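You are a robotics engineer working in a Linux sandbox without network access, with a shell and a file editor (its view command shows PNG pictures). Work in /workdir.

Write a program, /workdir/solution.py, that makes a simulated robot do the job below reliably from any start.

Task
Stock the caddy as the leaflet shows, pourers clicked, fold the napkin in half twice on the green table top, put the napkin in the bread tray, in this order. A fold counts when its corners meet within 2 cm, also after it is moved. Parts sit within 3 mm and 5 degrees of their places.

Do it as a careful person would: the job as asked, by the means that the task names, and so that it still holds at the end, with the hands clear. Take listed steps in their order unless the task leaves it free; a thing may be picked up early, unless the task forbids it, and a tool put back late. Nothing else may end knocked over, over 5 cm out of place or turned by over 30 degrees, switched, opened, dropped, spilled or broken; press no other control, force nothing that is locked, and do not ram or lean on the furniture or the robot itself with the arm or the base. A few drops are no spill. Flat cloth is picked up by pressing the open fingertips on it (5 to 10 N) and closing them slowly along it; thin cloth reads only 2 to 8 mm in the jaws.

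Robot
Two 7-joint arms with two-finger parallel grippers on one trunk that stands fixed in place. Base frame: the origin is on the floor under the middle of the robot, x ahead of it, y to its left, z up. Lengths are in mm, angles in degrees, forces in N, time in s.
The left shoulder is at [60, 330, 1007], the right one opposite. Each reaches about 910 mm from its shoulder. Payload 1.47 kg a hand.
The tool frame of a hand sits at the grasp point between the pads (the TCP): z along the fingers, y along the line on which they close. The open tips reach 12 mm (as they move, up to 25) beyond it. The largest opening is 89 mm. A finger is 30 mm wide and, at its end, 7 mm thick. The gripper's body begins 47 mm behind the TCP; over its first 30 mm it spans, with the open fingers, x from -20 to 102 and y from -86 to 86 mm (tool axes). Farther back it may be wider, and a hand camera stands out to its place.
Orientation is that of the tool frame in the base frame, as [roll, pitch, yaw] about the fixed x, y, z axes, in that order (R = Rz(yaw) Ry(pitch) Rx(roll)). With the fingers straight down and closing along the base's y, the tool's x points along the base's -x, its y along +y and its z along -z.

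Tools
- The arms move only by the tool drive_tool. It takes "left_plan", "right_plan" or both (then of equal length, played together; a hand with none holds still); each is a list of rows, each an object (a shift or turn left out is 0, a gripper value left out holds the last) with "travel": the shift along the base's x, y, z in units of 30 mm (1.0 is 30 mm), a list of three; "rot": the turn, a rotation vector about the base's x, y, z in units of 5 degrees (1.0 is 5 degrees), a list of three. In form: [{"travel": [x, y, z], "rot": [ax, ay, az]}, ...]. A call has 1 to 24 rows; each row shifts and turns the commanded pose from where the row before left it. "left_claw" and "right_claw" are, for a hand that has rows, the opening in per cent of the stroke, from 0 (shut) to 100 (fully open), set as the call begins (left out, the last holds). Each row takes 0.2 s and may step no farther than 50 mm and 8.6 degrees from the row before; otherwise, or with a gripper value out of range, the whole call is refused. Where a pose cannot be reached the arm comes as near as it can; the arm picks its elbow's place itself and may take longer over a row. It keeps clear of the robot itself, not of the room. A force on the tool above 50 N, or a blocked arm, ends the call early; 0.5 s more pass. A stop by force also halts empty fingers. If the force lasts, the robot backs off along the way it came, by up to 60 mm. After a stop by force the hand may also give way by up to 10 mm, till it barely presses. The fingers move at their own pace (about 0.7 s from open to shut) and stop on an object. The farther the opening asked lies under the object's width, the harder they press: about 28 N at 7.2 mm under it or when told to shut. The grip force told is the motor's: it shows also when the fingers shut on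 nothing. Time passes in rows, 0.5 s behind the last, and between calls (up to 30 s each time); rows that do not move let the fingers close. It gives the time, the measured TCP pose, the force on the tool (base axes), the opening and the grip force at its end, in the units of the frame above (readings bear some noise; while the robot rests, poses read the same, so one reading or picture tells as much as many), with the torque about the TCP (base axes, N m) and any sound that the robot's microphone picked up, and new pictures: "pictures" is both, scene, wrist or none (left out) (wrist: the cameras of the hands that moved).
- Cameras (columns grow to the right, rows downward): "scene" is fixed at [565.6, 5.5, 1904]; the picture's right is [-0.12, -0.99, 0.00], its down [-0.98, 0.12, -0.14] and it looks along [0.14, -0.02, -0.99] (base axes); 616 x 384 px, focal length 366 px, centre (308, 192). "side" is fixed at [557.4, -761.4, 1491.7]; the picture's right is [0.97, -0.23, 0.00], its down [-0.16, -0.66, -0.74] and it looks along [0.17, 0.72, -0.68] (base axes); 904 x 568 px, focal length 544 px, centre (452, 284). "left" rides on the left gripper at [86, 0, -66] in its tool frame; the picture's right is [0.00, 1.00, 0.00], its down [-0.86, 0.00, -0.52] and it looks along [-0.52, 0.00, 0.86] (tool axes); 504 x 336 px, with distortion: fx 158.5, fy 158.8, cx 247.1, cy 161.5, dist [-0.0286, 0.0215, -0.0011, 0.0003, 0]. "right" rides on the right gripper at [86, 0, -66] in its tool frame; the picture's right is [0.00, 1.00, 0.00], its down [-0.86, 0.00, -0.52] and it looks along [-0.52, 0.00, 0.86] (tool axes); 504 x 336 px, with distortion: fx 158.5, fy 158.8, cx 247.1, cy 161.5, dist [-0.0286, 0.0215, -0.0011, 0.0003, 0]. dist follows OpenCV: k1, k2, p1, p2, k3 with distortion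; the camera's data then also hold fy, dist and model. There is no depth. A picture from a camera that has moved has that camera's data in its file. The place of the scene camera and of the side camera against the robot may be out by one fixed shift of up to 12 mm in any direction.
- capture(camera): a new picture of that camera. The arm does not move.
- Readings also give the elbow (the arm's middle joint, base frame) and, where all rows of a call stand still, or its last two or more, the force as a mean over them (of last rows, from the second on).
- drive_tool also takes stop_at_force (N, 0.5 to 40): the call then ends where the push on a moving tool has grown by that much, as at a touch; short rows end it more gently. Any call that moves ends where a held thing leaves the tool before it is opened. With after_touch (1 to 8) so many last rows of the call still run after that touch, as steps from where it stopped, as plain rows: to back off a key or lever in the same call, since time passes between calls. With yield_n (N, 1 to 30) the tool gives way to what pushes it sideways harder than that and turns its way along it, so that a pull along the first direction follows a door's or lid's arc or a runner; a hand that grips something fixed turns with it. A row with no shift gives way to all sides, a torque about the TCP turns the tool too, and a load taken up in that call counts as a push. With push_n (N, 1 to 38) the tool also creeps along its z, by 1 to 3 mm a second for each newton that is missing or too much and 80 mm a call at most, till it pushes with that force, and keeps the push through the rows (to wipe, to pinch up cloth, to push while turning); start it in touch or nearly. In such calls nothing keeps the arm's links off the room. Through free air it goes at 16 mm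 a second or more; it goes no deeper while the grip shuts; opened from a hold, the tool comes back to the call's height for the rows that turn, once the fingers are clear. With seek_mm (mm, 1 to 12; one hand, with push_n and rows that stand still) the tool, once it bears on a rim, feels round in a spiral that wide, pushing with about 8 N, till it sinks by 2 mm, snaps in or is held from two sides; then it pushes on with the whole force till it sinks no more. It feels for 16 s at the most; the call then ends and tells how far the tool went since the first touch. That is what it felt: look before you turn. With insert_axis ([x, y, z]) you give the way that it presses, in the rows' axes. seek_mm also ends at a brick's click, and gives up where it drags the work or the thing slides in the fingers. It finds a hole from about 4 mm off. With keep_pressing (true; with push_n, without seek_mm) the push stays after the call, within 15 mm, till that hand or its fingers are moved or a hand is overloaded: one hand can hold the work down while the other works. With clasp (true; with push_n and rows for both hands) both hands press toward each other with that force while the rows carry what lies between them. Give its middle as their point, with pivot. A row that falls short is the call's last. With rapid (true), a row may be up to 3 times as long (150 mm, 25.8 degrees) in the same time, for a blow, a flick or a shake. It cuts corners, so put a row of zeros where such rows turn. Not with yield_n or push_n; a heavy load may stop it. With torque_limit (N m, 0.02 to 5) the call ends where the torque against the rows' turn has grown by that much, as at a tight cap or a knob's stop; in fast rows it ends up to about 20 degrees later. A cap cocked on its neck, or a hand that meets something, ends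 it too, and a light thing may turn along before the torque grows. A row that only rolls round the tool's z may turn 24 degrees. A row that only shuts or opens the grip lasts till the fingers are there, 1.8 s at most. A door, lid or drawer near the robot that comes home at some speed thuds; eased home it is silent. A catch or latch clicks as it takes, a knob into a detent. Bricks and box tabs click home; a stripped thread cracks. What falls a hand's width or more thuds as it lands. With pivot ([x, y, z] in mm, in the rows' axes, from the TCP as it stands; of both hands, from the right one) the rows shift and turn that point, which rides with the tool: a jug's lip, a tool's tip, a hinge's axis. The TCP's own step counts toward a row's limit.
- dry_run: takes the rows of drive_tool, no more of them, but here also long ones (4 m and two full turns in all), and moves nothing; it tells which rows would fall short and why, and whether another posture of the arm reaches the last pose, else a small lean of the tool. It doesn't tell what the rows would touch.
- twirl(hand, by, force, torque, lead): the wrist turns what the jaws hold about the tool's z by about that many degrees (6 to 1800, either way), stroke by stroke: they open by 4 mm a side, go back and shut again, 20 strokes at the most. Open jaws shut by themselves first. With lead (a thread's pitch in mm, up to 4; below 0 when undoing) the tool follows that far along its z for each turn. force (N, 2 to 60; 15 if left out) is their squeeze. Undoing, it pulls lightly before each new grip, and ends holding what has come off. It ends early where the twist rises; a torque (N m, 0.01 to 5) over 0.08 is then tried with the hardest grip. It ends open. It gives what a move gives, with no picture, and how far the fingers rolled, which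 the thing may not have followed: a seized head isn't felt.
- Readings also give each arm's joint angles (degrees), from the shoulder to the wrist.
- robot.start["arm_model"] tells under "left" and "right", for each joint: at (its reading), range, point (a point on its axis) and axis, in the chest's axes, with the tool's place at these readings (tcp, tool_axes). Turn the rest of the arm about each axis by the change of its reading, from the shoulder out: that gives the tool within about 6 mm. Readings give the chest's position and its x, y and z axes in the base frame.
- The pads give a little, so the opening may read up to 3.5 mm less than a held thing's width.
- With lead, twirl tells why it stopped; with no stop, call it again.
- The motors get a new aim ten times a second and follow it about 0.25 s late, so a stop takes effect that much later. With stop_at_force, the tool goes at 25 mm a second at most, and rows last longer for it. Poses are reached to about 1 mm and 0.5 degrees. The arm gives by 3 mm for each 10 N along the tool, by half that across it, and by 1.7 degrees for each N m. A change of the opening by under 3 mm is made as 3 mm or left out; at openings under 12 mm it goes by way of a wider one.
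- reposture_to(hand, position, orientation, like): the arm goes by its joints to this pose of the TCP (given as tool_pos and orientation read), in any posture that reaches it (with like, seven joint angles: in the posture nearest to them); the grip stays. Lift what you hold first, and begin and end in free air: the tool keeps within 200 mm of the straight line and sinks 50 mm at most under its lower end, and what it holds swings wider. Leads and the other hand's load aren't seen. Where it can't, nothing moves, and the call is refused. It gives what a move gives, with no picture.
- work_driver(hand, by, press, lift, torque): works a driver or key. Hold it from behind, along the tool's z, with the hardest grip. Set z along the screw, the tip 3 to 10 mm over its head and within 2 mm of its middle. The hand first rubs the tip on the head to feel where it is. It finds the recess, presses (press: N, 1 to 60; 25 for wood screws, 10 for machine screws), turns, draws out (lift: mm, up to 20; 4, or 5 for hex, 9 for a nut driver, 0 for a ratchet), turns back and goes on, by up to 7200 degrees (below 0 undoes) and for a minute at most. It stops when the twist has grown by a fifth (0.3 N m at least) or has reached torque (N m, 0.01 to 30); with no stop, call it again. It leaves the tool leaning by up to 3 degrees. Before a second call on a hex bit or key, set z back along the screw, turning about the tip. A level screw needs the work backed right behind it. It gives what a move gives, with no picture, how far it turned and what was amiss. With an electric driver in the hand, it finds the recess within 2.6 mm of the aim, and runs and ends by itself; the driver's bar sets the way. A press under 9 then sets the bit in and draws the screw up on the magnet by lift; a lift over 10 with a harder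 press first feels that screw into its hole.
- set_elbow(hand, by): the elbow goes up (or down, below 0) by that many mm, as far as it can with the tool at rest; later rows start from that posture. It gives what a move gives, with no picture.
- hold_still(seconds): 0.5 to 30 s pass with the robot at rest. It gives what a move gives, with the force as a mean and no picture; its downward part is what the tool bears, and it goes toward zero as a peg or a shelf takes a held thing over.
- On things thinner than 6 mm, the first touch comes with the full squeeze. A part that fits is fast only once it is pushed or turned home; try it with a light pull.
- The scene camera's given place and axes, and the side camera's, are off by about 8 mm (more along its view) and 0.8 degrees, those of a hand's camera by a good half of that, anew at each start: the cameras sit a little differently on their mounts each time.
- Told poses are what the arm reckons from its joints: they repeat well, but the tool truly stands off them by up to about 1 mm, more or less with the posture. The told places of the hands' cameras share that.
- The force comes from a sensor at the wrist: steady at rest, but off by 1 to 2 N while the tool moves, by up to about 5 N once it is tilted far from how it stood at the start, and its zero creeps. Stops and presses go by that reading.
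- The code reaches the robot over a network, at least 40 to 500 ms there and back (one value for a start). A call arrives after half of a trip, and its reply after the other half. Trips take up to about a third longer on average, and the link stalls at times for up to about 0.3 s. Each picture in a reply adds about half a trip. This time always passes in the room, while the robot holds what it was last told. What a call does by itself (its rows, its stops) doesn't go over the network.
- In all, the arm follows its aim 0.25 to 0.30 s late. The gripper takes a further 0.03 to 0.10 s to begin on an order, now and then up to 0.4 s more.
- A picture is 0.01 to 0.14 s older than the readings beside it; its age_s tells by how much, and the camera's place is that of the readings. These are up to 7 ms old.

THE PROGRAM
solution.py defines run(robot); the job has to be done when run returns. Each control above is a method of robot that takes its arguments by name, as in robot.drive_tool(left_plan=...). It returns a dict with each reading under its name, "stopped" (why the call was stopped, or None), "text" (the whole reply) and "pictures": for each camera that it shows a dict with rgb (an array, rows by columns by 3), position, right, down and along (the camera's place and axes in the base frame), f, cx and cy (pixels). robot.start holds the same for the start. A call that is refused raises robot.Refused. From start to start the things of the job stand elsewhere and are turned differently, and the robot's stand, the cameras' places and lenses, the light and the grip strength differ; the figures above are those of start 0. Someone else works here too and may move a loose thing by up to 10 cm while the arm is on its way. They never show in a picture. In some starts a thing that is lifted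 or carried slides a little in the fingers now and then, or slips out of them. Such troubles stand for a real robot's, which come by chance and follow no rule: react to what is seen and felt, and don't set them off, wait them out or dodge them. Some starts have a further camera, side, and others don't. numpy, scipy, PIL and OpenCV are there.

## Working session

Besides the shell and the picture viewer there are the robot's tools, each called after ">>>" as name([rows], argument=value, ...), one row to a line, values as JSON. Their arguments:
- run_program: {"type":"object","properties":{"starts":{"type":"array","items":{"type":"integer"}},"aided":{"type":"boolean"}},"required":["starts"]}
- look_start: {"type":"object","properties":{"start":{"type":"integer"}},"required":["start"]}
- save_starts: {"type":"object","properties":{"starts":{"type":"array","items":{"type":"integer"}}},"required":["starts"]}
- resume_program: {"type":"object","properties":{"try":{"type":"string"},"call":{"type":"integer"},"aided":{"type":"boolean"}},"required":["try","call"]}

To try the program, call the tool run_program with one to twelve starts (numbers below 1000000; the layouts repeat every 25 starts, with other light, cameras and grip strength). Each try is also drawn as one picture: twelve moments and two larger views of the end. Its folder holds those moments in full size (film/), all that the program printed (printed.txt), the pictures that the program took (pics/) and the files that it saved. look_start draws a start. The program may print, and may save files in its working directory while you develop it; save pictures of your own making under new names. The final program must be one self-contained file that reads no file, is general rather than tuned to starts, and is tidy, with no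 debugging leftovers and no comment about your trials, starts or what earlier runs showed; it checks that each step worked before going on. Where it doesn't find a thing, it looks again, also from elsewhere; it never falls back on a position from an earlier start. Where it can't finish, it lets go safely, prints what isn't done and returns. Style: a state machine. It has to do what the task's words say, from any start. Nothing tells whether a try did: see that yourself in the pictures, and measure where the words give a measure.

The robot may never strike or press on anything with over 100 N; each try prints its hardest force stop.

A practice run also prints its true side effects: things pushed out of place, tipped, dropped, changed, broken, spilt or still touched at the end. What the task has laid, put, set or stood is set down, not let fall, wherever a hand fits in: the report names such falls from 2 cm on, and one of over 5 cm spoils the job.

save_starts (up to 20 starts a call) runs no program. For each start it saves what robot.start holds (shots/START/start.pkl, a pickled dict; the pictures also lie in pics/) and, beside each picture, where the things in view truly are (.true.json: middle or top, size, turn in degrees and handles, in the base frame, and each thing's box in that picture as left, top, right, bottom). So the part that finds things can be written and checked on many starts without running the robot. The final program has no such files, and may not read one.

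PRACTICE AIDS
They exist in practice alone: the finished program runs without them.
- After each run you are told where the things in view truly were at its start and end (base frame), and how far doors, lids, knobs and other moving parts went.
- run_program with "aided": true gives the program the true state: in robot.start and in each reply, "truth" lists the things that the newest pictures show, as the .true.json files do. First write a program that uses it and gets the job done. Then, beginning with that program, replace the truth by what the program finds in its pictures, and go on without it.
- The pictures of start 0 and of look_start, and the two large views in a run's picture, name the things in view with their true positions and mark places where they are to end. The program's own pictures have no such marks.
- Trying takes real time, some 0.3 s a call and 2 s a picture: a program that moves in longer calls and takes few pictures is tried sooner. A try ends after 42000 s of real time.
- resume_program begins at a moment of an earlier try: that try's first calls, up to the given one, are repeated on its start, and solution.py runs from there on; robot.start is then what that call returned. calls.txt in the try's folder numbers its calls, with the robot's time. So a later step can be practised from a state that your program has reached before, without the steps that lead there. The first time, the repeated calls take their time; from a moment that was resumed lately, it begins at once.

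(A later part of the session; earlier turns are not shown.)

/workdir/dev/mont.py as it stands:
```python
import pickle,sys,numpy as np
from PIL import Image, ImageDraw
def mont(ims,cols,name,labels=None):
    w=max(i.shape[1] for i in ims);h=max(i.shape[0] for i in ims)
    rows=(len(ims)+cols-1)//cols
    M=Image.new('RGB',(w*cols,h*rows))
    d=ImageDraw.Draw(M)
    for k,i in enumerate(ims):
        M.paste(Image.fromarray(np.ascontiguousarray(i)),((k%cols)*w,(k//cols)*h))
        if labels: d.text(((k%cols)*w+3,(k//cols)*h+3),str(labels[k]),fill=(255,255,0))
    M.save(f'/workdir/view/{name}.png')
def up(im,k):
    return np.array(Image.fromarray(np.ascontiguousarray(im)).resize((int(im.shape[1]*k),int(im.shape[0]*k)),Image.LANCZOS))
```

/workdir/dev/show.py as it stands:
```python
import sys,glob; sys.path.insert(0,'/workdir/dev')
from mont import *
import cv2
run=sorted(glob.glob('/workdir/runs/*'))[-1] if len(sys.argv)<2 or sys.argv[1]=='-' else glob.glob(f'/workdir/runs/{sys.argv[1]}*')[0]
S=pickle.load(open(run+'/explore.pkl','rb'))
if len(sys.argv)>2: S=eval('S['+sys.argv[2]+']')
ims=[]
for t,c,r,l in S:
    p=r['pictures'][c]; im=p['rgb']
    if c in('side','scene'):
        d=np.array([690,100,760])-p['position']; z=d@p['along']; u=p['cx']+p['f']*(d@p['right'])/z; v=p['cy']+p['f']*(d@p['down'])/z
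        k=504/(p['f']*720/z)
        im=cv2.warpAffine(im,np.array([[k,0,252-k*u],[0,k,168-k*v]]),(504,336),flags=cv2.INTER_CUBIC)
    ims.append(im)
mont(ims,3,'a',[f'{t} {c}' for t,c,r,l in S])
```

>>> run_program(starts=[3,4,6,7,9,10,11,12], aided=true)

```text
start 3: the program ran to its end; ended at 236 s after 176 calls; force stops 0; side effects: none; picture: runs/011_start3/film.png
truly, at the start (base frame, mm): oil bottle middle [683.0, -133.0, 790.0], turned -88.0 degrees; number stand middle [682.0, -261.0, 800.0], turned -76.0 degrees; vinegar bottle middle [764.0, -376.0, 790.0], turned -102.0 degrees; salt shaker middle [625.0, -149.0, 772.0], turned -98.0 degrees; toothpick pot middle [671.0, -358.0, 767.0], turned -83.0 degrees; pepper shaker middle [613.0, -246.0, 772.0], turned -96.0 degrees; toothpick cover middle [543.0, -240.0, 756.0], turned -103.0 degrees; table number middle [596.0, -400.0, 769.0], turned -79.0 degrees; pourer middle [627.0, -92.0, 760.0], turned -118.0 degrees; pourer middle [544.0, -128.0, 760.0], turned -58.0 degrees; napkin middle [735.0, 99.0, 740.0], its own corners [[561.0, 279.0, 741.0], [559.0, -65.0, 741.0], [900.0, -73.0, 741.0], [903.0, 270.0, 741.0]], 100% lying open; green table top top [925.0, 100.0, 740.0], turned -90.0 degrees; bread tray top [765.0, 440.0, 746.0], turned -75.0 degrees
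truly, at the end (base frame, mm): oil bottle middle [836.0, -166.0, 798.0], turned -124.0 degrees; number stand middle [838.0, -225.0, 808.0], turned -81.0 degrees; vinegar bottle middle [836.0, -286.0, 798.0], turned -81.0 degrees; salt shaker middle [625.0, -149.0, 772.0], turned -98.0 degrees; toothpick pot middle [671.0, -358.0, 767.0], turned -83.0 degrees; pepper shaker middle [613.0, -246.0, 772.0], turned -96.0 degrees; toothpick cover middle [543.0, -240.0, 756.0], turned -103.0 degrees; table number middle [838.0, -226.0, 879.0], turned -89.0 degrees; pourer middle [627.0, -92.0, 760.0], turned -118.0 degrees; pourer middle [837.0, -166.0, 859.0], turned -92.0 degrees; napkin middle [735.0, 99.0, 740.0], its own corners [[561.0, 279.0, 741.0], [559.0, -65.0, 741.0], [900.0, -73.0, 741.0], [903.0, 270.0, 741.0]], 100% lying open; green table top top [925.0, 100.0, 740.0], turned -90.0 degrees; bread tray top [765.0, 440.0, 746.0], turned -75.0 degrees; cruet caddy middle [809.0, -225.0, 751.0], turned -90.0 degrees; leaflet middle [1152.0, -163.0, 873.0], turned -103.0 degrees; bread tray middle [765.0, 440.0, 757.0], turned -75.0 degrees
236s Not done: could not click the pourer

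start 4: the program ran to its end; ended at 264 s after 215 calls; force stops 0; side effects: none; picture: runs/011_start4/film.png
truly, at the start (base frame, mm): oil bottle middle [675.0, -139.0, 790.0], turned -67.0 degrees; number stand middle [704.0, -211.0, 800.0], turned -106.0 degrees; vinegar bottle middle [691.0, -348.0, 790.0], turned -100.0 degrees; salt shaker middle [609.0, -137.0, 772.0], turned -83.0 degrees; toothpick pot middle [621.0, -260.0, 767.0], turned -106.0 degrees; pepper shaker middle [678.0, -285.0, 772.0], turned -95.0 degrees; toothpick cover middle [545.0, -236.0, 756.0], turned -103.0 degrees; table number middle [552.0, -400.0, 769.0], turned -77.0 degrees; pourer middle [526.0, -97.0, 760.0], turned -83.0 degrees; pourer middle [546.0, -164.0, 760.0], turned -88.0 degrees; napkin middle [735.0, 99.0, 740.0], its own corners [[561.0, 279.0, 741.0], [559.0, -65.0, 741.0], [900.0, -73.0, 741.0], [903.0, 270.0, 741.0]], 100% lying open; green table top top [925.0, 100.0, 740.0], turned -90.0 degrees; bread tray top [721.0, 447.0, 746.0], turned -98.0 degrees
truly, at the end (base frame, mm): oil bottle middle [838.0, -166.0, 798.0], turned -103.0 degrees; number stand middle [837.0, -226.0, 808.0], turned -116.0 degrees; vinegar bottle middle [836.0, -285.0, 798.0], turned -29.0 degrees; salt shaker middle [609.0, -137.0, 772.0], turned -83.0 degrees; toothpick pot middle [621.0, -260.0, 767.0], turned -106.0 degrees; pepper shaker middle [678.0, -285.0, 772.0], turned -95.0 degrees; toothpick cover middle [545.0, -236.0, 756.0], turned -103.0 degrees; table number middle [838.0, -226.0, 879.0], turned -91.0 degrees; pourer middle [838.0, -166.0, 858.0], turned -120.0 degrees; pourer middle [836.0, -285.0, 859.0], turned -78.0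 degrees; napkin middle [735.0, 99.0, 740.0], its own corners [[561.0, 279.0, 741.0], [559.0, -65.0, 741.0], [900.0, -73.0, 741.0], [903.0, 270.0, 741.0]], 100% lying open; green table top top [925.0, 100.0, 740.0], turned -90.0 degrees; bread tray top [721.0, 447.0, 746.0], turned -98.0 degrees; cruet caddy middle [809.0, -225.0, 751.0], turned -90.0 degrees; leaflet middle [1049.0, -164.0, 873.0], turned -79.0 degrees; bread tray middle [721.0, 447.0, 757.0], turned -98.0 degrees
264s Not done: could not click the pourer

start 6: the program ran to its end; ended at 549 s after 396 calls; force stops 0; side effects: none; picture: runs/011_start6/film.png
truly, at the start (base frame, mm): oil bottle middle [675.0, -168.0, 790.0], turned -110.0 degrees; number stand middle [693.0, -234.0, 800.0], turned -87.0 degrees; vinegar bottle middle [683.0, -303.0, 790.0], turned -126.0 degrees; salt shaker middle [605.0, -148.0, 772.0], turned -107.0 degrees; toothpick pot middle [674.0, -369.0, 767.0], turned -85.0 degrees; pepper shaker middle [609.0, -225.0, 772.0], turned -90.0 degrees; toothpick cover middle [598.0, -297.0, 756.0], turned -83.0 degrees; table number middle [660.0, -442.0, 769.0], turned -125.0 degrees; pourer middle [536.0, -131.0, 760.0], turned -65.0 degrees; pourer middle [669.0, -103.0, 760.0], turned -117.0 degrees; napkin middle [735.0, 99.0, 740.0], its own corners [[561.0, 279.0, 741.0], [559.0, -65.0, 741.0], [900.0, -73.0, 741.0], [903.0, 270.0, 741.0]], 100% lying open; green table top top [925.0, 100.0, 740.0], turned -90.0 degrees; bread tray top [697.0, 468.0, 746.0], turned -57.0 degrees
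truly, at the end (base frame, mm): oil bottle middle [838.0, -166.0, 798.0], turned -142.0 degrees; number stand middle [837.0, -226.0, 808.0], turned -96.0 degrees; vinegar bottle middle [838.0, -286.0, 798.0], turned -110.0 degrees; salt shaker middle [776.0, -166.0, 780.0], turned -125.0 degrees; toothpick pot middle [777.0, -226.0, 775.0], turned -89.0 degrees; pepper shaker middle [777.0, -286.0, 780.0], turned -92.0 degrees; toothpick cover middle [778.0, -226.0, 792.0], turned -96.0 degrees; table number middle [837.0, -226.0, 879.0], turned -90.0 degrees; pourer middle [838.0, -286.0, 858.0], turned -65.0 degrees; pourer middle [838.0, -166.0, 858.0], turned -165.0 degrees; napkin middle [735.0, 99.0, 740.0], its own corners [[561.0, 279.0, 741.0], [559.0, -65.0, 741.0], [900.0, -73.0, 741.0], [903.0, 270.0, 741.0]], 100% lying open; green table top top [925.0, 100.0, 740.0], turned -90.0 degrees; bread tray top [697.0, 468.0, 746.0], turned -57.0 degrees; cruet caddy middle [810.0, -225.0, 751.0], turned -90.0 degrees; bread tray middle [697.0, 468.0, 757.0], turned -57.0 degrees
396s The pepper shaker is not in its place.
549s Not done: could not find the pepper shaker

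start 7: the program ran to its end; ended at 243 s after 205 calls; force stops 0; side effects: none; picture: runs/011_start7/film.png
truly, at the start (base frame, mm): oil bottle middle [693.0, -120.0, 790.0], turned -74.0 degrees; number stand middle [675.0, -200.0, 800.0], turned -77.0 degrees; vinegar bottle middle [770.0, -376.0, 790.0], turned -105.0 degrees; salt shaker middle [623.0, -131.0, 772.0], turned -104.0 degrees; toothpick pot middle [634.0, -377.0, 767.0], turned -91.0 degrees; pepper shaker middle [709.0, -285.0, 772.0], turned -106.0 degrees; toothpick cover middle [625.0, -313.0, 756.0], turned -63.0 degrees; table number middle [569.0, -405.0, 769.0], turned -92.0 degrees; pourer middle [527.0, -85.0, 760.0], turned -101.0 degrees; pourer middle [579.0, -225.0, 760.0], turned -83.0 degrees; napkin middle [735.0, 99.0, 740.0], its own corners [[561.0, 279.0, 741.0], [559.0, -65.0, 741.0], [900.0, -73.0, 741.0], [903.0, 270.0, 741.0]], 100% lying open; green table top top [925.0, 100.0, 740.0], turned -90.0 degrees; bread tray top [748.0, 453.0, 746.0], turned -122.0 degrees
truly, at the end (base frame, mm): oil bottle middle [839.0, -164.0, 798.0], turned -110.0 degrees; number stand middle [837.0, -223.0, 808.0], turned -83.0 degrees; vinegar bottle middle [836.0, -283.0, 798.0], turned -81.0 degrees; salt shaker middle [623.0, -131.0, 772.0], turned -104.0 degrees; toothpick pot middle [634.0, -377.0, 767.0], turned -91.0 degrees; pepper shaker middle [709.0, -285.0, 772.0], turned -106.0 degrees; toothpick cover middle [625.0, -313.0, 756.0], turned -63.0 degrees; table number middle [837.0, -223.0, 879.0], turned -89.0 degrees; pourer middle [839.0, -164.0, 858.0], turned -156.0 degrees; pourer middle [836.0, -283.0, 859.0], turned -77.0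 degrees; napkin middle [735.0, 99.0, 740.0], its own corners [[561.0, 279.0, 741.0], [559.0, -65.0, 741.0], [900.0, -73.0, 741.0], [903.0, 270.0, 741.0]], 100% lying open; green table top top [925.0, 100.0, 740.0], turned -90.0 degrees; bread tray top [748.0, 453.0, 746.0], turned -122.0 degrees; cruet caddy middle [810.0, -224.0, 751.0], turned -90.0 degrees; leaflet middle [1147.0, -177.0, 873.0], turned -87.0 degrees; bread tray middle [748.0, 453.0, 757.0], turned -122.0 degrees
243s Not done: could not click the pourer

start 9: the program ran to its end; ended at 212 s after 179 calls; force stops 0; side effects: none; picture: runs/011_start9/film.png
truly, at the start (base frame, mm): oil bottle middle [677.0, -164.0, 790.0], turned -106.0 degrees; number stand middle [694.0, -274.0, 800.0], turned -79.0 degrees; vinegar bottle middle [767.0, -370.0, 790.0], turned -77.0 degrees; salt shaker middle [612.0, -141.0, 772.0], turned -99.0 degrees; toothpick pot middle [630.0, -248.0, 767.0], turned -99.0 degrees; pepper shaker middle [696.0, -355.0, 772.0], turned -82.0 degrees; toothpick cover middle [629.0, -332.0, 756.0], turned -96.0 degrees; table number middle [575.0, -419.0, 769.0], turned -93.0 degrees; pourer middle [538.0, -122.0, 760.0], turned -71.0 degrees; pourer middle [571.0, -288.0, 760.0], turned -107.0 degrees; napkin middle [735.0, 99.0, 740.0], its own corners [[561.0, 279.0, 741.0], [559.0, -65.0, 741.0], [900.0, -73.0, 741.0], [903.0, 270.0, 741.0]], 100% lying open; green table top top [925.0, 100.0, 740.0], turned -90.0 degrees; bread tray top [761.0, 437.0, 746.0], turned -90.0 degrees; cruet caddy middle [810.0, -225.0, 751.0], turned -90.0 degrees
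truly, at the end (base frame, mm): oil bottle middle [836.0, -166.0, 798.0], turned -142.0 degrees; number stand middle [837.0, -226.0, 808.0], turned -83.0 degrees; vinegar bottle middle [838.0, -287.0, 798.0], turned -56.0 degrees; salt shaker middle [612.0, -141.0, 772.0], turned -99.0 degrees; toothpick pot middle [630.0, -248.0, 767.0], turned -99.0 degrees; pepper shaker middle [696.0, -355.0, 772.0], turned -82.0 degrees; toothpick cover middle [629.0, -332.0, 756.0], turned -96.0 degrees; table number middle [837.0, -227.0, 879.0], turned -92.0 degrees; pourer middle [538.0, -122.0, 760.0], turned -71.0 degrees; pourer middle [837.0, -166.0, 859.0], turned -129.0 degrees; napkin middle [735.0, 99.0, 740.0], its own corners [[561.0, 279.0, 741.0], [559.0, -65.0, 741.0], [900.0, -73.0, 741.0], [903.0, 270.0, 741.0]], 100% lying open; green table top top [925.0, 100.0, 740.0], turned -90.0 degrees; bread tray top [761.0, 437.0, 746.0], turned -90.0 degrees; cruet caddy middle [809.0, -225.0, 751.0], turned -90.0 degrees; leaflet middle [1146.0, -146.0, 873.0], turned -95.0 degrees; bread tray middle [761.0, 437.0, 757.0], turned -90.0 degrees
212s Not done: could not click the pourer

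start 10: the program ran to its end; ended at 308 s after 214 calls; force stops 0; side effects: none; picture: runs/011_start10/film.png
truly, at the start (base frame, mm): oil bottle middle [704.0, -147.0, 790.0], turned -105.0 degrees; number stand middle [694.0, -216.0, 800.0], turned -94.0 degrees; vinegar bottle middle [686.0, -330.0, 790.0], turned -77.0 degrees; salt shaker middle [599.0, -95.0, 772.0], turned -77.0 degrees; toothpick pot middle [736.0, -406.0, 767.0], turned -81.0 degrees; pepper shaker middle [626.0, -204.0, 772.0], turned -115.0 degrees; toothpick cover middle [536.0, -270.0, 756.0], turned -80.0 degrees; table number middle [586.0, -377.0, 769.0], turned -59.0 degrees; pourer middle [540.0, -77.0, 760.0], turned -75.0 degrees; pourer middle [624.0, -270.0, 760.0], turned -121.0 degrees; napkin middle [735.0, 99.0, 740.0], its own corners [[561.0, 279.0, 741.0], [559.0, -65.0, 741.0], [900.0, -73.0, 741.0], [903.0, 270.0, 741.0]], 100% lying open; green table top top [925.0, 100.0, 740.0], turned -90.0 degrees; bread tray top [658.0, 450.0, 746.0], turned -102.0 degrees
truly, at the end (base frame, mm): oil bottle middle [838.0, -166.0, 798.0], turned -140.0 degrees; number stand middle [837.0, -226.0, 808.0], turned -104.0 degrees; vinegar bottle middle [836.0, -286.0, 798.0], turned -58.0 degrees; salt shaker middle [599.0, -95.0, 772.0], turned -77.0 degrees; toothpick pot middle [736.0, -406.0, 767.0], turned -81.0 degrees; pepper shaker middle [626.0, -204.0, 772.0], turned -115.0 degrees; toothpick cover middle [536.0, -270.0, 756.0], turned -80.0 degrees; table number middle [837.0, -226.0, 879.0], turned -91.0 degrees; pourer middle [838.0, -166.0, 858.0], turned -121.0 degrees; pourer middle [836.0, -286.0, 859.0], turned -122.0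 degrees; napkin middle [735.0, 99.0, 740.0], its own corners [[561.0, 279.0, 741.0], [559.0, -65.0, 741.0], [900.0, -73.0, 741.0], [903.0, 270.0, 741.0]], 100% lying open; green table top top [925.0, 100.0, 740.0], turned -90.0 degrees; bread tray top [658.0, 450.0, 746.0], turned -102.0 degrees; cruet caddy middle [809.0, -225.0, 751.0], turned -90.0 degrees; leaflet middle [1151.0, -166.0, 873.0], turned -100.0 degrees; bread tray middle [658.0, 450.0, 757.0], turned -102.0 degrees
308s Not done: could not click the pourer

start 11: the program ran to its end; ended at 318 s after 145 calls; force stops 1, the hardest at 50 N; side effects: cc oil is still touched; picture: runs/011_start11/film.png
truly, at the start (base frame, mm): oil bottle middle [690.0, -159.0, 790.0], turned -90.0 degrees; number stand middle [699.0, -227.0, 800.0], turned -63.0 degrees; vinegar bottle middle [693.0, -313.0, 790.0], turned -90.0 degrees; salt shaker middle [631.0, -151.0, 772.0], turned -102.0 degrees; toothpick pot middle [631.0, -311.0, 767.0], turned -120.0 degrees; pepper shaker middle [626.0, -239.0, 772.0], turned -87.0 degrees; toothpick cover middle [552.0, -262.0, 756.0], turned -89.0 degrees; table number middle [550.0, -330.0, 769.0], turned -80.0 degrees; pourer middle [620.0, -89.0, 760.0], turned -96.0 degrees; pourer middle [562.0, -108.0, 760.0], turned -123.0 degrees; napkin middle [735.0, 99.0, 740.0], its own corners [[561.0, 279.0, 741.0], [559.0, -65.0, 741.0], [900.0, -73.0, 741.0], [903.0, 270.0, 741.0]], 100% lying open; green table top top [925.0, 100.0, 740.0], turned -90.0 degrees; bread tray top [729.0, 456.0, 746.0], turned -66.0 degrees
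truly, at the end (base frame, mm): oil bottle middle [842.0, -168.0, 789.0], turned -107.0 degrees; number stand middle [658.0, -80.0, 752.0], turned -13.0 degrees; vinegar bottle middle [693.0, -313.0, 790.0], turned -90.0 degrees; salt shaker middle [630.0, -151.0, 772.0], turned -101.0 degrees; toothpick pot middle [631.0, -311.0, 767.0], turned -120.0 degrees; pepper shaker middle [626.0, -239.0, 772.0], turned -87.0 degrees; toothpick cover middle [552.0, -262.0, 756.0], turned -89.0 degrees; table number middle [790.0, -277.0, 771.0], turned 138.0 degrees; pourer middle [620.0, -89.0, 760.0], turned -96.0 degrees; pourer middle [562.0, -108.0, 760.0], turned -123.0 degrees; napkin middle [735.0, 99.0, 740.0], its own corners [[561.0, 279.0, 741.0], [559.0, -65.0, 741.0], [900.0, -73.0, 741.0], [903.0, 270.0, 741.0]], 100% lying open; green table top top [925.0, 100.0, 740.0], turned -90.0 degrees; bread tray top [729.0, 456.0, 746.0], turned -66.0 degrees; cruet caddy middle [791.0, -213.0, 751.0], turned -84.0 degrees; leaflet middle [1036.0, -119.0, 873.0], turned -94.0 degrees; bread tray middle [729.0, 456.0, 757.0], turned -66.0 degrees
318s Not done: could not seat the oil bottle

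start 12: the program ran to its end; ended at 190 s after 133 calls; force stops 0; side effects: none; picture: runs/011_start12/film.png
truly, at the start (base frame, mm): oil bottle middle [707.0, -158.0, 790.0], turned -91.0 degrees; number stand middle [674.0, -245.0, 800.0], turned -104.0 degrees; vinegar bottle middle [703.0, -340.0, 790.0], turned -73.0 degrees; salt shaker middle [627.0, -130.0, 772.0], turned -107.0 degrees; toothpick pot middle [634.0, -321.0, 767.0], turned -64.0 degrees; pepper shaker middle [619.0, -231.0, 772.0], turned -94.0 degrees; toothpick cover middle [537.0, -251.0, 756.0], turned -77.0 degrees; table number middle [661.0, -436.0, 769.0], turned -93.0 degrees; pourer middle [529.0, -85.0, 760.0], turned -96.0 degrees; pourer middle [543.0, -166.0, 760.0], turned -108.0 degrees; napkin middle [735.0, 99.0, 740.0], its own corners [[561.0, 279.0, 741.0], [559.0, -65.0, 741.0], [900.0, -73.0, 741.0], [903.0, 270.0, 741.0]], 100% lying open; green table top top [925.0, 100.0, 740.0], turned -90.0 degrees; bread tray top [734.0, 454.0, 746.0], turned -95.0 degrees
truly, at the end (base frame, mm): oil bottle middle [707.0, -158.0, 790.0], turned -91.0 degrees; number stand middle [838.0, -226.0, 808.0], turned -111.0 degrees; vinegar bottle middle [703.0, -340.0, 790.0], turned -73.0 degrees; salt shaker middle [627.0, -130.0, 772.0], turned -107.0 degrees; toothpick pot middle [634.0, -321.0, 767.0], turned -64.0 degrees; pepper shaker middle [619.0, -231.0, 772.0], turned -94.0 degrees; toothpick cover middle [537.0, -251.0, 756.0], turned -77.0 degrees; table number middle [661.0, -436.0, 769.0], turned -93.0 degrees; pourer middle [529.0, -85.0, 760.0], turned -96.0 degrees; pourer middle [543.0, -166.0, 760.0], turned -108.0 degrees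; napkin middle [735.0, 99.0, 740.0], its own corners [[561.0, 279.0, 741.0], [559.0, -65.0, 741.0], [900.0, -73.0, 741.0], [903.0, 270.0, 741.0]], 100% lying open; green table top top [925.0, 100.0, 740.0], turned -90.0 degrees; bread tray top [734.0, 454.0, 746.0], turned -95.0 degrees; cruet caddy middle [810.0, -225.0, 751.0], turned -90.0 degrees; leaflet middle [1036.0, -235.0, 873.0], turned -91.0 degrees; bread tray middle [734.0, 454.0, 757.0], turned -95.0 degrees
86s The salt shaker is not where it was.
106s The salt shaker is not where it was.
125s The salt shaker is not where it was.
147s The salt shaker is not where it was.
169s The salt shaker is not where it was.
190s The salt shaker is not where it was.
190s Not done: could not find the table number
```

```bash
cd /workdir; awk '/choose pourer/{f=1} f' runs/011_start3/log.txt | cut -c1-220 | head -90
```

```text
Stocking.choose pourer
  #121 168.3 r 9  [585.2, -94.0, 958.1] F [0.7, -0.5, -0.3] gap 35.6  
  #122 shot 33 right
    caddy [ 810.03 -226.32  761.19] 0.06 175 178
Stocking.take pourer Plan(room=np.float64(8.14413070678711), worth=np.float64(10.110797373453774), tilt=40, pick_heading=np.float64(22.587276583946473), place_heading=np.float64(-17.941876750633412), way_out=[array([ 0.,
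  #124 172.5 r 9  [538.9, -131.3, 817.8] F [1.0, -0.3, -0.2] gap 35.6  
  #125 shot 34 right
    fit pourer [ 543.09 -128.69  739.19] moved [ 1.01  0.77 -0.  ] yaw 0.0 share 1.0 err [-0.91 -0.69 -0.81] tilt 0 yaw 32.0
  #126 174.3 r 4  [538.9, -130.2, 775.0] F [1.2, -0.4, -0.3] gap 35.6  
  #127 175.4 r 2 {'stop_at_force': 5} [539.4, -130.0, 769.6] F [1.2, -0.4, -0.4] gap 35.6  
  #128 176.5 r 1  [539.7, -130.0, 769.7] F [1.1, -0.2, -0.3] gap 23.7  
  #129 177.4 r 1  [539.7, -130.0, 769.7] F [1.2, -0.3, -0.4] gap 23.7  
  #130 shot 35 right
Stocking.carry pourer
  #131 179.0 r 3  [539.6, -129.8, 793.3] F [1.1, -0.2, -0.6] gap 23.7  
  #132 182.7 r 15  [834.6, -165.1, 943.4] F [0.6, -0.8, -0.1] gap 23.7  
Stocking.aim pourer
  #133 183.8 r 2  [834.8, -166.1, 942.4] F [0.7, -0.8, -0.2] gap 23.7  
  #134 shot 36 right
    caddy [ 809.09 -226.44  761.19] 0.22 106 111
  #135 185.5 r 3  [833.3, -165.5, 887.5] F [0.6, -0.8, -0.2] gap 23.7  
  #136 186.4 r 1  [833.5, -165.3, 887.9] F [0.9, -0.9, -0.1] gap 23.7  
  #137 187.3 r 1  [833.2, -165.1, 887.6] F [0.6, -0.7, -0.1] gap 23.7  
    INHAND pourer true-belief [0.72 0.09 1.12] tilt 0 lean 0.13
Stocking.insert pourer
  #138 189.7 r 6 {'stop_at_force': 6} [833.7, -164.8, 869.0] F [0.4, -0.9, 0.9] gap 23.7 stopped in row 6 (right hand): the force on the tool changed by as much as was asked; the commanded pose now l 
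  #139 190.6 r 1  [833.7, -164.8, 869.0] F [0.4, -0.9, 0.5] gap 23.7  
  #140 191.7 r 1  [833.7, -164.8, 868.9] F [0.8, -0.9, 0.3] gap 30.8  
Stocking.click pourer
  #141 193.0 r 3  [832.6, -165.1, 888.6] F [0.8, -0.9, -0.1] gap 30.8  
  #142 194.1 r 1  [832.8, -164.6, 888.6] F [0.6, -0.7, 0.0] gap 12.9  
  #143 195.8 r 5 {'stop_at_force': 4} [833.0, -164.3, 883.0] F [0.3, -0.6, 1.0] gap 12.9 stopped in row 5 (right hand): the force on the tool changed by as much as was asked; the commanded pose now l 
  #144 196.9 r 2  [832.2, -164.6, 883.1] F [1.2, -0.7, 3.3] gap 12.9  
  #145 198.0 r 2  [831.2, -164.7, 883.2] F [2.0, -0.6, 6.3] gap 12.9  
  #146 199.1 r 2  [830.7, -164.5, 883.1] F [2.4, -0.7, 8.9] gap 12.9  
  #147 200.2 r 2  [829.6, -164.7, 883.0] F [2.9, -0.5, 11.3] gap 12.9  
  #148 201.3 r 2  [828.9, -164.4, 882.8] F [3.2, -0.7, 14.3] gap 12.9  
  #149 202.4 r 2  [827.8, -164.6, 882.9] F [3.5, -0.4, 17.2] gap 12.9  
  #150 203.5 r 2  [826.7, -164.3, 882.8] F [3.7, -0.7, 19.8] gap 12.9  
  #151 205.0 r 4  [832.2, -164.2, 887.6] F [0.7, -0.9, -0.2] gap 12.9  
  #152 206.5 r 1  [832.2, -163.6, 888.1] F [0.7, -0.8, 0.0] gap 30.8  
Stocking.click pourer
  #153 207.6 r 2  [833.3, -164.0, 888.9] F [0.8, -0.8, -0.1] gap 30.8  
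  #154 208.7 r 1  [833.4, -164.2, 887.9] F [0.8, -0.7, 0.0] gap 12.9  
  #155 210.5 r 5 {'stop_at_force': 4} [833.4, -164.4, 883.0] F [0.9, -0.6, 1.1] gap 12.9 stopped in row 5 (right hand): the force on the tool changed by as much as was asked; the commanded pose now l 
  #156 211.6 r 2  [832.3, -164.6, 883.2] F [1.6, -0.6, 3.8] gap 12.9  
  #157 212.7 r 2  [831.0, -164.5, 883.0] F [2.0, -0.5, 6.2] gap 12.9  
  #158 213.8 r 2  [830.5, -164.4, 883.0] F [2.6, -0.6, 8.9] gap 12.9  
  #159 214.9 r 2  [829.6, -165.0, 882.9] F [2.9, -0.1, 12.0] gap 12.9  
  #160 216.0 r 2  [829.1, -164.7, 882.9] F [3.6, -0.1, 14.8] gap 12.9  
  #161 217.1 r 2  [828.5, -164.7, 882.8] F [4.3, -0.4, 17.3] gap 12.9  
  #162 218.2 r 2  [827.3, -164.6, 883.0] F [5.1, -0.7, 20.0] gap 12.9  
  #163 219.8 r 4  [832.5, -164.0, 887.7] F [0.7, -0.9, 0.1] gap 12.9  
  #164 220.9 r 1  [832.4, -163.9, 888.1] F [0.7, -0.9, -0.2] gap 30.8  
Stocking.click pourer
  #165 222.3 r 2  [833.5, -164.7, 888.7] F [0.7, -1.0, -0.2] gap 30.8  
  #166 223.4 r 1  [833.1, -164.3, 888.6] F [0.6, -0.8, -0.1] gap 12.9  
  #167 225.1 r 5 {'stop_at_force': 4} [833.6, -164.4, 882.7] F [0.5, -0.7, 0.8] gap 12.9 stopped in row 5 (right hand): the force on the tool changed by as much as was asked; the commanded pose now l 
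  #168 226.2 r 2  [832.4, -165.0, 882.8] F [1.6, -0.7, 3.4] gap 12.9  
  #169 227.3 r 2  [831.3, -164.5, 883.1] F [1.9, -1.3, 6.2] gap 12.9  
  #170 228.5 r 2  [831.0, -164.5, 883.0] F [2.5, -0.9, 9.1] gap 12.9  
  #171 229.6 r 2  [830.1, -164.6, 882.7] F [3.2, -0.5, 11.9] gap 12.9  
  #172 230.7 r 2  [829.0, -164.4, 882.9] F [3.9, -0.6, 14.8] gap 12.9  
  #173 231.9 r 2  [828.7, -164.7, 882.8] F [4.6, -0.9, 17.5] gap 12.9  
  #174 233.0 r 2  [827.8, -164.7, 882.7] F [5.3, -0.6, 20.2] gap 12.9  
  #175 234.5 r 4  [832.8, -163.8, 887.2] F [0.7, -0.8, 0.0] gap 12.9  
  #176 235.6 r 1  [832.7, -164.2, 888.2] F [0.8, -0.9, -0.1] gap 30.8  
PRINT Not done: could not click the pourer
```

```bash
cd /workdir; awk '/Stocking.choose/{f=1} f' runs/011_start11/log.txt | cut -c1-230 | head -120
```

```text
Stocking.choose number stand
  #31 62.1 r 4  [658.9, -227.5, 959.1] F [-0.6, -0.5, 0.6] gap 23.9  
  #32 shot 13 right
    caddy [ 810.02 -227.01  762.43] -0.41 289 312
Stocking.take number stand Plan(room=10.0, worth=np.float64(11.5), tilt=32, pick_heading=np.float64(9.033703943540555), place_heading=np.float64(-0.4092844479284204), way_out=[array([ 0.,  0., 24.]), array([ 0.,  0., 79.]), array(
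  #34 65.5 r 5  [696.4, -229.0, 899.6] F [-0.6, -0.4, 0.9] gap 23.9  
  #35 shot 14 right
    fit number stand [ 699.48 -228.59  740.43] moved [ 0.12 -0.24 -0.  ] yaw -0.0 share 0.69 err [ 0.48 -1.59  0.43] tilt 0 yaw 27.0
  #36 68.5 r 5  [696.4, -228.7, 832.5] F [-0.5, -0.3, 0.8] gap 23.9  
  #37 69.8 r 2 {'stop_at_force': 5} [696.5, -229.4, 827.2] F [-0.5, -0.5, 0.8] gap 23.9  
  #38 71.2 r 1  [696.4, -229.1, 827.3] F [-0.5, -0.1, 1.0] gap 12.0  
  #39 72.6 r 1  [696.4, -229.2, 827.3] F [-0.6, -0.1, 0.9] gap 12.0  
  #40 shot 15 right
Stocking.carry number stand
  #41 74.8 r 3  [696.0, -228.6, 851.2] F [-0.7, -0.5, -0.5] gap 12.0  
  #42 77.2 r 7  [835.0, -228.0, 914.0] F [-0.5, -0.3, -0.6] gap 12.0  
Stocking.aim number stand
  #43 78.6 r 2  [834.2, -227.2, 914.8] F [-0.3, -0.2, -0.7] gap 12.0  
  #44 shot 16 right
    caddy [ 809.28 -225.95  762.43] -0.22 176 176
  #45 80.9 r 3  [834.5, -225.9, 858.8] F [-0.7, -0.3, -0.5] gap 12.0  
  #46 82.1 r 1  [834.5, -225.9, 859.6] F [-0.4, -0.3, -0.6] gap 12.0  
  #47 83.3 r 1  [833.7, -226.4, 858.9] F [-0.4, -0.4, -0.4] gap 12.0  
    INHAND number stand true-belief [ 0.73  0.29 -0.92] tilt 0 lean 0.2
Stocking.insert number stand
  #48 85.7 r 7 {'stop_at_force': 6} [834.3, -226.7, 835.5] F [-1.8, -0.4, 4.0] gap 12.0  
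  #49 86.8 r 1  [834.3, -226.7, 835.5] F [-1.5, -0.3, 3.4] gap 12.0  
  #50 89.1 r 1  [834.3, -226.7, 835.4] F [-0.4, -0.2, 0.6] gap 19.1  
Stocking.check number stand
  #51 91.5 r 7  [834.2, -226.8, 966.7] F [-0.6, -0.2, 0.8] gap 19.1  
  #52 92.8 r 2  [797.4, -225.5, 957.6] F [-0.5, -0.2, 0.1] gap 88.8  
  #53 shot 17 right
    caddy [ 809.25 -226.2   762.43] -0.32 275 276
    fit number stand [ 837.36 -227.51  748.43] moved [-0.21 -1.06 -0.  ] yaw -0.22 share 1.0 err [-0.64 -1.51  0.43] tilt 0 yaw 17.0
Stocking.choose table number
  #54 96.2 r 8  [508.8, -329.3, 959.8] F [-0.5, 0.0, 0.6] gap 56.1  
  #55 shot 18 right
    caddy [ 810.7  -227.05  762.43] -0.74 222 222
Stocking.take table number Plan(room=9.999999999999886, worth=11.295337115450717, tilt=32, pick_heading=9.328510751714349, place_heading=-0.7435077948784257, way_out=[array([ 0.,  0., 28.]), array([ 0.,  0., 83.]), array([  0.,   
  #57 100.1 r 6  [546.6, -329.5, 835.3] F [-0.5, -0.3, 0.8] gap 56.1  
  #58 shot 19 right
    fit table number [ 549.27 -332.85  740.43] moved [ 0.8  -3.86 -0.  ] yaw 9.09 share 0.85 err [-0.73 -2.85  0.43] tilt 0 yaw 10.0
  #59 102.6 r 4  [546.0, -333.1, 793.2] F [-0.7, -0.2, 0.6] gap 56.1  
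  #60 104.0 r 2 {'stop_at_force': 5} [547.3, -333.3, 787.9] F [-0.3, -0.6, 0.9] gap 56.1  
  #61 106.0 r 1  [547.3, -333.1, 788.2] F [-0.4, -0.4, 0.8] gap 44.1  
  #62 107.2 r 1  [547.3, -333.1, 788.2] F [-0.5, -0.3, 0.9] gap 44.1  
  #63 shot 20 right
Stocking.carry table number
  #64 109.5 r 3  [546.8, -333.0, 811.4] F [-0.7, -0.4, 0.4] gap 44.1  
  #65 113.9 r 15  [837.7, -227.8, 982.0] F [-0.6, -0.5, 0.4] gap 44.1  
Stocking.aim table number
  #66 115.2 r 2  [837.1, -227.3, 981.1] F [-0.6, -0.2, 0.4] gap 44.1  
  #67 shot 21 right
    caddy [ 809.63 -226.09  762.43] -0.14 95 95
  #68 117.5 r 3  [835.2, -227.1, 927.0] F [-0.4, -0.1, 0.2] gap 44.1  
  #69 118.6 r 1  [835.8, -227.0, 926.1] F [-0.5, -0.4, 0.6] gap 44.1  
  #70 119.8 r 1  [835.7, -226.8, 926.4] F [-0.5, -0.1, 0.3] gap 44.1  
    INHAND table number true-belief [-0.08  0.4  -6.33] tilt 1 lean 0.0
Stocking.insert table number
  #71 122.5 r 8 {'stop_at_force': 6} [836.1, -226.7, 904.4] F [-0.8, -0.1, 1.4] gap 44.1 stopped in row 8 (right hand): the force on the tool changed by as much as was asked; the commanded pose now l 
  #72 124.4 r 3 {'stop_at_force': 10} [836.6, -227.1, 904.5] F [-0.8, -0.1, 0.9] gap 44.1 stopped in row 3 (right hand): the force on the tool changed by as much as was asked; the commanded pose now l 
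  #73 126.1 r 4 {'stop_at_force': 14} [836.4, -226.4, 904.7] F [-2.5, -0.4, 13.8] gap 44.1  
  #74 127.3 r 1  [836.1, -226.4, 904.7] F [-1.8, -0.2, 9.6] gap 44.1  
  #75 129.1 r 1  [835.9, -226.0, 904.5] F [-0.6, -0.3, 0.6] gap 50.8  
Stocking.check table number
  #76 131.5 r 7  [835.3, -227.4, 1027.4] F [-0.4, -0.5, 0.3] gap 50.8  
  #77 133.2 r 3  [798.0, -225.8, 997.3] F [-0.3, -0.3, 0.6] gap 88.8  
  #78 shot 22 right
    caddy [ 809.4  -226.25  762.43] -0.29 257 259
    fit table number [ 836.36 -225.6   850.43] moved [-2.03  0.84  0.  ] yaw -0.22 share 0.51 err [-1.64  0.4   0.43] tilt 0 yaw 0.0
Stocking.choose oil bottle
  #79 136.1 r 5  [651.4, -160.4, 960.2] F [-0.8, -0.4, 0.5] gap 56.7  
  #80 shot 23 right
    caddy [ 809.06 -227.17  762.43] -0.46 252 272
Stocking.take oil bottle Plan(room=np.float64(8.915213582763558), worth=np.float64(10.515213582763558), tilt=32, pick_heading=np.float64(15.093816678764789), place_heading=np.float64(-18.457452309593144), way_out=[array([ 0.,  0.,
  #82 140.1 r 5  [688.5, -160.5, 877.4] F [-0.5, -0.3, 0.9] gap 56.7  
  #83 shot 24 right
    fit oil bottle [ 689.87 -160.93  740.43] moved [-1.02 -1.08 -0.  ] yaw 0.0 share 0.95 err [-0.13 -1.93  0.43] tilt 0 yaw 0.0
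  #84 143.8 r 6  [687.7, -161.3, 795.7] F [-0.7, -0.4, 0.8] gap 56.7  
  #85 145.1 r 2 {'stop_at_force': 5} [688.0, -161.4, 789.7] F [-0.7, -0.3, 0.7] gap 56.7  
  #86 147.2 r 1  [688.1, -161.4, 789.7] F [-0.4, -0.3, 1.0] gap 44.3  
  #87 148.4 r 1  [688.1, -161.4, 789.7] F [-0.3, -0.4, 1.0] gap 44.3  
  #88 shot 25 right
Stocking.carry oil bottle
  #89 150.6 r 3  [687.0, -161.3, 814.1] F [-1.8, 0.3, 2.4] gap 44.1  
  #90 153.2 r 8  [793.7, -153.7, 876.3] F [-0.5, -0.2, -1.4] gap 44.1  
Stocking.aim oil bottle
  #91 154.6 r 2  [793.3, -151.4, 877.0] F [0.0, -0.2, -1.6] gap 44.1  
  #92 shot 26 right
    caddy [ 808.98 -226.56  762.43] -0.27 163 168
  #93 157.1 r 4  [838.3, -165.8, 831.2] F [2.0, -0.1, 8.1] gap 43.7  
  #94 158.2 r 1  [839.5, -166.0, 830.3] F [8.0, 0.1, 15.5] gap 44.1  
  #95 159.4 r 1  [838.5, -166.1, 830.7] F [12.5, -0.7, 22.9] gap 44.1  
    INHAND oil bottle true-belief [  4.98   0.04 -24.73] tilt 0 lean 0.08
Stocking.insert oil bottle
  #96 161.2 r 10 {'stop_at_force': 6} [840.8, -165.5, 827.0] F [0.5, -0.6, -1.3] gap 43.7 stopped in row 4 (right hand): the force on the tool changed by as much as was asked; the commanded pose now l 
  #97 163.1 r 9 {'stop_at_force': 10} [840.9, -166.4, 826.6] F [0.3, -1.0, -1.0] gap 43.7 stopped in row 5 (right hand): the force on the tool changed by as much as was asked; the commanded pose now l 
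  #98 165.2 r 9 {'stop_at_force': 14} [842.1, -166.6, 825.6] F [1.3, -1.8, 0.3] gap 43.7 stopped in row 5 (right hand): the force on the tool changed by as much as was asked; the commanded pose now l 
  #99 182.8 r 1 {'push_n': 10, 'seek_mm': 5} [836.9, -173.0, 823.1] F [6.8, -0.8, 6.2] gap 43.7  
  #100 183.9 r 1  [835.8, -172.9, 823.2] F [5.8, -1.3, 4.9] gap 43.7  
  #101 185.2 r 1  [834.8, -168.6, 822.9] F [2.7, -3.3, 8.2] gap 43.7  
Stocking.aim oil bottle
  #102 186.8 r 3  [789.8, -149.6, 868.4] F [-0.1, 0.1, -1.6] gap 43.7  
  #103 shot 27 right
    caddy [ 808.12 -227.48  762.43] 1.28 36 180
    caddy [ 798.14 -296.1   762.43] 5.68 54 203
    caddy [ 796.99 -300.03  762.43] -175.93 38 187
  #104 189.4 r 4  [835.2, -166.3, 823.1] F [-3.0, -0.5, 1.1] gap 43.7  
  #105 190.6 r 1  [835.4, -166.1, 823.1] F [-4.1, -1.0, 3.4] gap 43.7  
  #106 191.8 r 1  [835.5, -165.6, 823.1] F [-4.9, -0.9, 4.5] gap 43.7  
    INHAND oil bottle true-belief [  3.47   0.25 -24.1 ] tilt 39 lean 1.1
Stocking.insert oil bottle
  #107 193.5 r 8 {'stop_at_force': 6} [836.2, -166.0, 821.4] F [-0.1, 0.0, -1.6] gap 43.7 stopped in row 4 (right hand): the force on the tool changed by as much as was asked; the commanded pose now l 
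  #108 195.3 r 8 {'stop_at_force': 10} [836.1, -165.7, 819.8] F [-1.5, 0.2, -0.8] gap 43.7 stopped in row 5 (right hand): the force on the tool changed by as much as was asked; the commanded pose now l 
  #109 197.4 r 8 {'stop_at_force': 14} [836.6, -166.2, 818.9] F [-0.2, 0.2, -1.6] gap 43.7 stopped in row 5 (right hand): the force on the tool changed by as much as was asked; the commanded pose now l 
  #110 215.0 r 1 {'push_n': 10, 'seek_mm': 5} [839.7, -165.9, 812.3] F [-2.4, -0.7, 5.4] gap 43.7  
  #111 216.3 r 1  [839.5, -165.9, 812.3] F [-1.5, -0.2, 5.0] gap 43.7  
  #112 217.8 r 2  [835.9, -167.2, 815.7] F [-0.3, -0.1, -1.8] gap 43.7  
Stocking.aim oil bottle
  #113 219.5 r 3  [792.8, -151.7, 877.8] F [0.2, 0.2, 0.4] gap 43.7  thud
```

```bash
cd /workdir; python3 dev/show.py 011_start11 '19:28'; grep -n -i -B6 -A2 snap runs/010_start0/log.txt | cut -c1-200 | head -50; grep -n "push_n\|stop_at" dev/e5.py; grep -h INHAND runs/011_*/log.txt | awk '{print}' | cut -c1-120
```

```text
60-   pre 189.2 [ 835.3 -162.2  888.8] F [0.3, 0.0, -0.1] M [-0.01, 0.04, 0.0] gap 23.6 28.1 None [] {}
61-   truth [([839.0, -164.0, 878.0], 0, [858.0, 898.0]), ([554.0, -150.0, 760.0], 0, [740.0, 780.0])] seat [ 839. -164.  837.]
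62-   down 191.2 [ 836.  -161.3  877. ] F [0.1, -0.2, 1.0] M [-0.01, 0.07, -0.01] gap 23.6 28.2 stopped in row 7 (right hand): the force on the tool changed by as much as was asked; the commanded pose
63-   off seat [0.4 0.5 9.2]
64-   seek 209.2 [ 835.3 -161.8  869.5] F [-0.7, -1.0, 7.7] M [-0.08, -0.02, -0.01] gap 23.6 28.2 None ['the right tool went since the first touch: [-0.6, -0.2, -0.2]'] {'the right tool went since the
65-   off seat [-0.3 -0.   1.7]
66:   push 210.8 [ 838.3 -161.6  865.8] F [-6.2, -3.2, 28.0] M [-0.34, 0.16, -0.04] gap 23.6 27.7 None ['heard: snap'] {'heard': 'snap'}
67-   off seat [ 2.7  0.2 -2. ]
68-   rest 211.6 [ 838.3 -161.6  865.7] F [-6.5, -3.5, 28.1] M [-0.29, 0.11, -0.02] gap 23.6 27.9 None [] {}
21:            A.move(h,P.at_height(930),P.shifted(12*UP),gap=0); A.move(h,P.shifted(-5*UP),stop_at_force=3,step=3); st(f'touch{t} expect {P.p[2]:.1f}'); A.move(h,P.at_height(930))
47:            A.move(h,G.shifted(4*UP),step=20); A.move(h,G,stop_at_force=5,step=5); st('at'); snap(h,f'{n} at')
57:            A.move(h,Q.shifted(-8*UP),stop_at_force=6,step=4); st('down'); log('   off seat',A.pose(h).p-Q.p)
59:                A.stay(h,push_n=10,seek_mm=4,insert_axis=[0,0,-1]); st('seek'); log('   off seat',A.pose(h).p-Q.p)
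61:                A.stay(h,rows=5,push_n=36,insert_axis=[0,0,-1]); st('push'); log('   off seat',A.pose(h).p-Q.p)
    INHAND number stand true-belief [-1.77  0.05  1.26] tilt 0 lean 0.08
    INHAND table number true-belief [-0.05  0.68  2.45] tilt 0 lean 0.39
    INHAND oil bottle true-belief [-1.12  1.04  1.26] tilt 0 lean 0.0
    INHAND vinegar bottle true-belief [-1.46  0.42  1.15] tilt 0 lean 0.27
    INHAND pourer true-belief [-1.3   1.02  2.03] tilt 0 lean 0.34
    INHAND pourer true-belief [-0.85 -0.08  1.56] tilt 0 lean 0.35
    INHAND number stand true-belief [ 0.73  0.29 -0.92] tilt 0 lean 0.2
    INHAND table number true-belief [-0.08  0.4  -6.33] tilt 1 lean 0.0
    INHAND oil bottle true-belief [  4.98   0.04 -24.73] tilt 0 lean 0.08
    INHAND oil bottle true-belief [  3.47   0.25 -24.1 ] tilt 39 lean 1.1
    INHAND oil bottle true-belief [  4.48   0.34 -24.53] tilt 65 lean 0.27
    INHAND oil bottle true-belief [  5.18  -0.57 -27.72] tilt 88 lean 0.26
    INHAND oil bottle true-belief [  5.37   0.63 -28.02] tilt 88 lean 0.22
    INHAND number stand true-belief [ 0.62 -0.42 -0.15] tilt 0 lean 0.22
    INHAND number stand true-belief [ 1.54 -0.08  0.71] tilt 0 lean 0.13
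    INHAND table number true-belief [2.19 0.54 1.43] tilt 0 lean 0.34
    INHAND oil bottle true-belief [2.   0.53 0.31] tilt 0 lean 0.27
    INHAND vinegar bottle true-belief [ 0.11 -0.12  0.52] tilt 0 lean 0.22
    INHAND pourer true-belief [0.72 0.09 1.12] tilt 0 lean 0.13
    INHAND number stand true-belief [-0.02 -1.65  0.25] tilt 0 lean 0.35
    INHAND table number true-belief [ 0.76 -0.44 -0.37] tilt 0 lean 0.39
    INHAND oil bottle true-belief [ 0.48 -0.69  0.65] tilt 0 lean 0.47
    INHAND vinegar bottle true-belief [-1.43 -0.83 -0.66] tilt 0 lean 0.44
    INHAND pourer true-belief [ 0.95 -0.67  0.25] tilt 0 lean 0.25
    INHAND pourer true-belief [ 0.21 -1.07 -0.15] tilt 0 lean 0.12
    INHAND number stand true-belief [-0.88 -0.92  1.19] tilt 0 lean 0.26
    INHAND table number true-belief [-0.63 -0.05  1.9 ] tilt 0 lean 0.22
    INHAND oil bottle true-belief [0.92 0.24 2.  ] tilt 0 lean 0.0
    INHAND vinegar bottle true-belief [-0.87 -0.48  1.62] tilt 0 lean 0.39
    INHAND pourer true-belief [-0.45  0.08  1.69] tilt 0 lean 0.2
    INHAND pourer true-belief [ 0.32 -0.29  1.81] tilt 0 lean 0.13
    INHAND toothpick pot true-belief [-0.21 -0.47  1.41] tilt 0 lean 0.3
    INHAND toothpick cover true-belief [-0.57 -0.36  0.81] tilt 0 lean 0.21
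    INHAND salt shaker true-belief [-0.3  -0.59  1.3 ] tilt 0 lean 0.15
    INHAND pepper shaker true-belief [-0.35 -0.57  1.21] tilt 1 lean 0.43
    INHAND number stand true-belief [-1.37 -0.8  -0.48] tilt 0 lean 0.26
    INHAND table number true-belief [ 0.12 -0.81 -0.48] tilt 0 lean 0.26
    INHAND oil bottle true-belief [ 0.53 -1.41  0.21] tilt 0 lean 0.22
    INHAND vinegar bottle true-belief [-0.77 -1.59  0.2 ] tilt 0 lean 0.2
    INHAND pourer true-belief [-0.23 -0.49 -0.89] tilt 0 lean 0.13
    INHAND pourer true-belief [-0.75 -0.99  0.21] tilt 0 lean 0.17
    INHAND number stand true-belief [-2.11  0.18  0.51] tilt 0 lean 0.0
    INHAND table number true-belief [-2.06 -0.39  0.03] tilt 1 lean 0.45
    INHAND oil bottle true-belief [-0.48  0.4   1.32] tilt 1 lean 0.22
    INHAND vinegar bottle true-belief [-1.11 -0.08  0.91] tilt 1 lean 0.2
    INHAND pourer true-belief [-1.35 -0.58  0.33] tilt 0 lean 0.31
```

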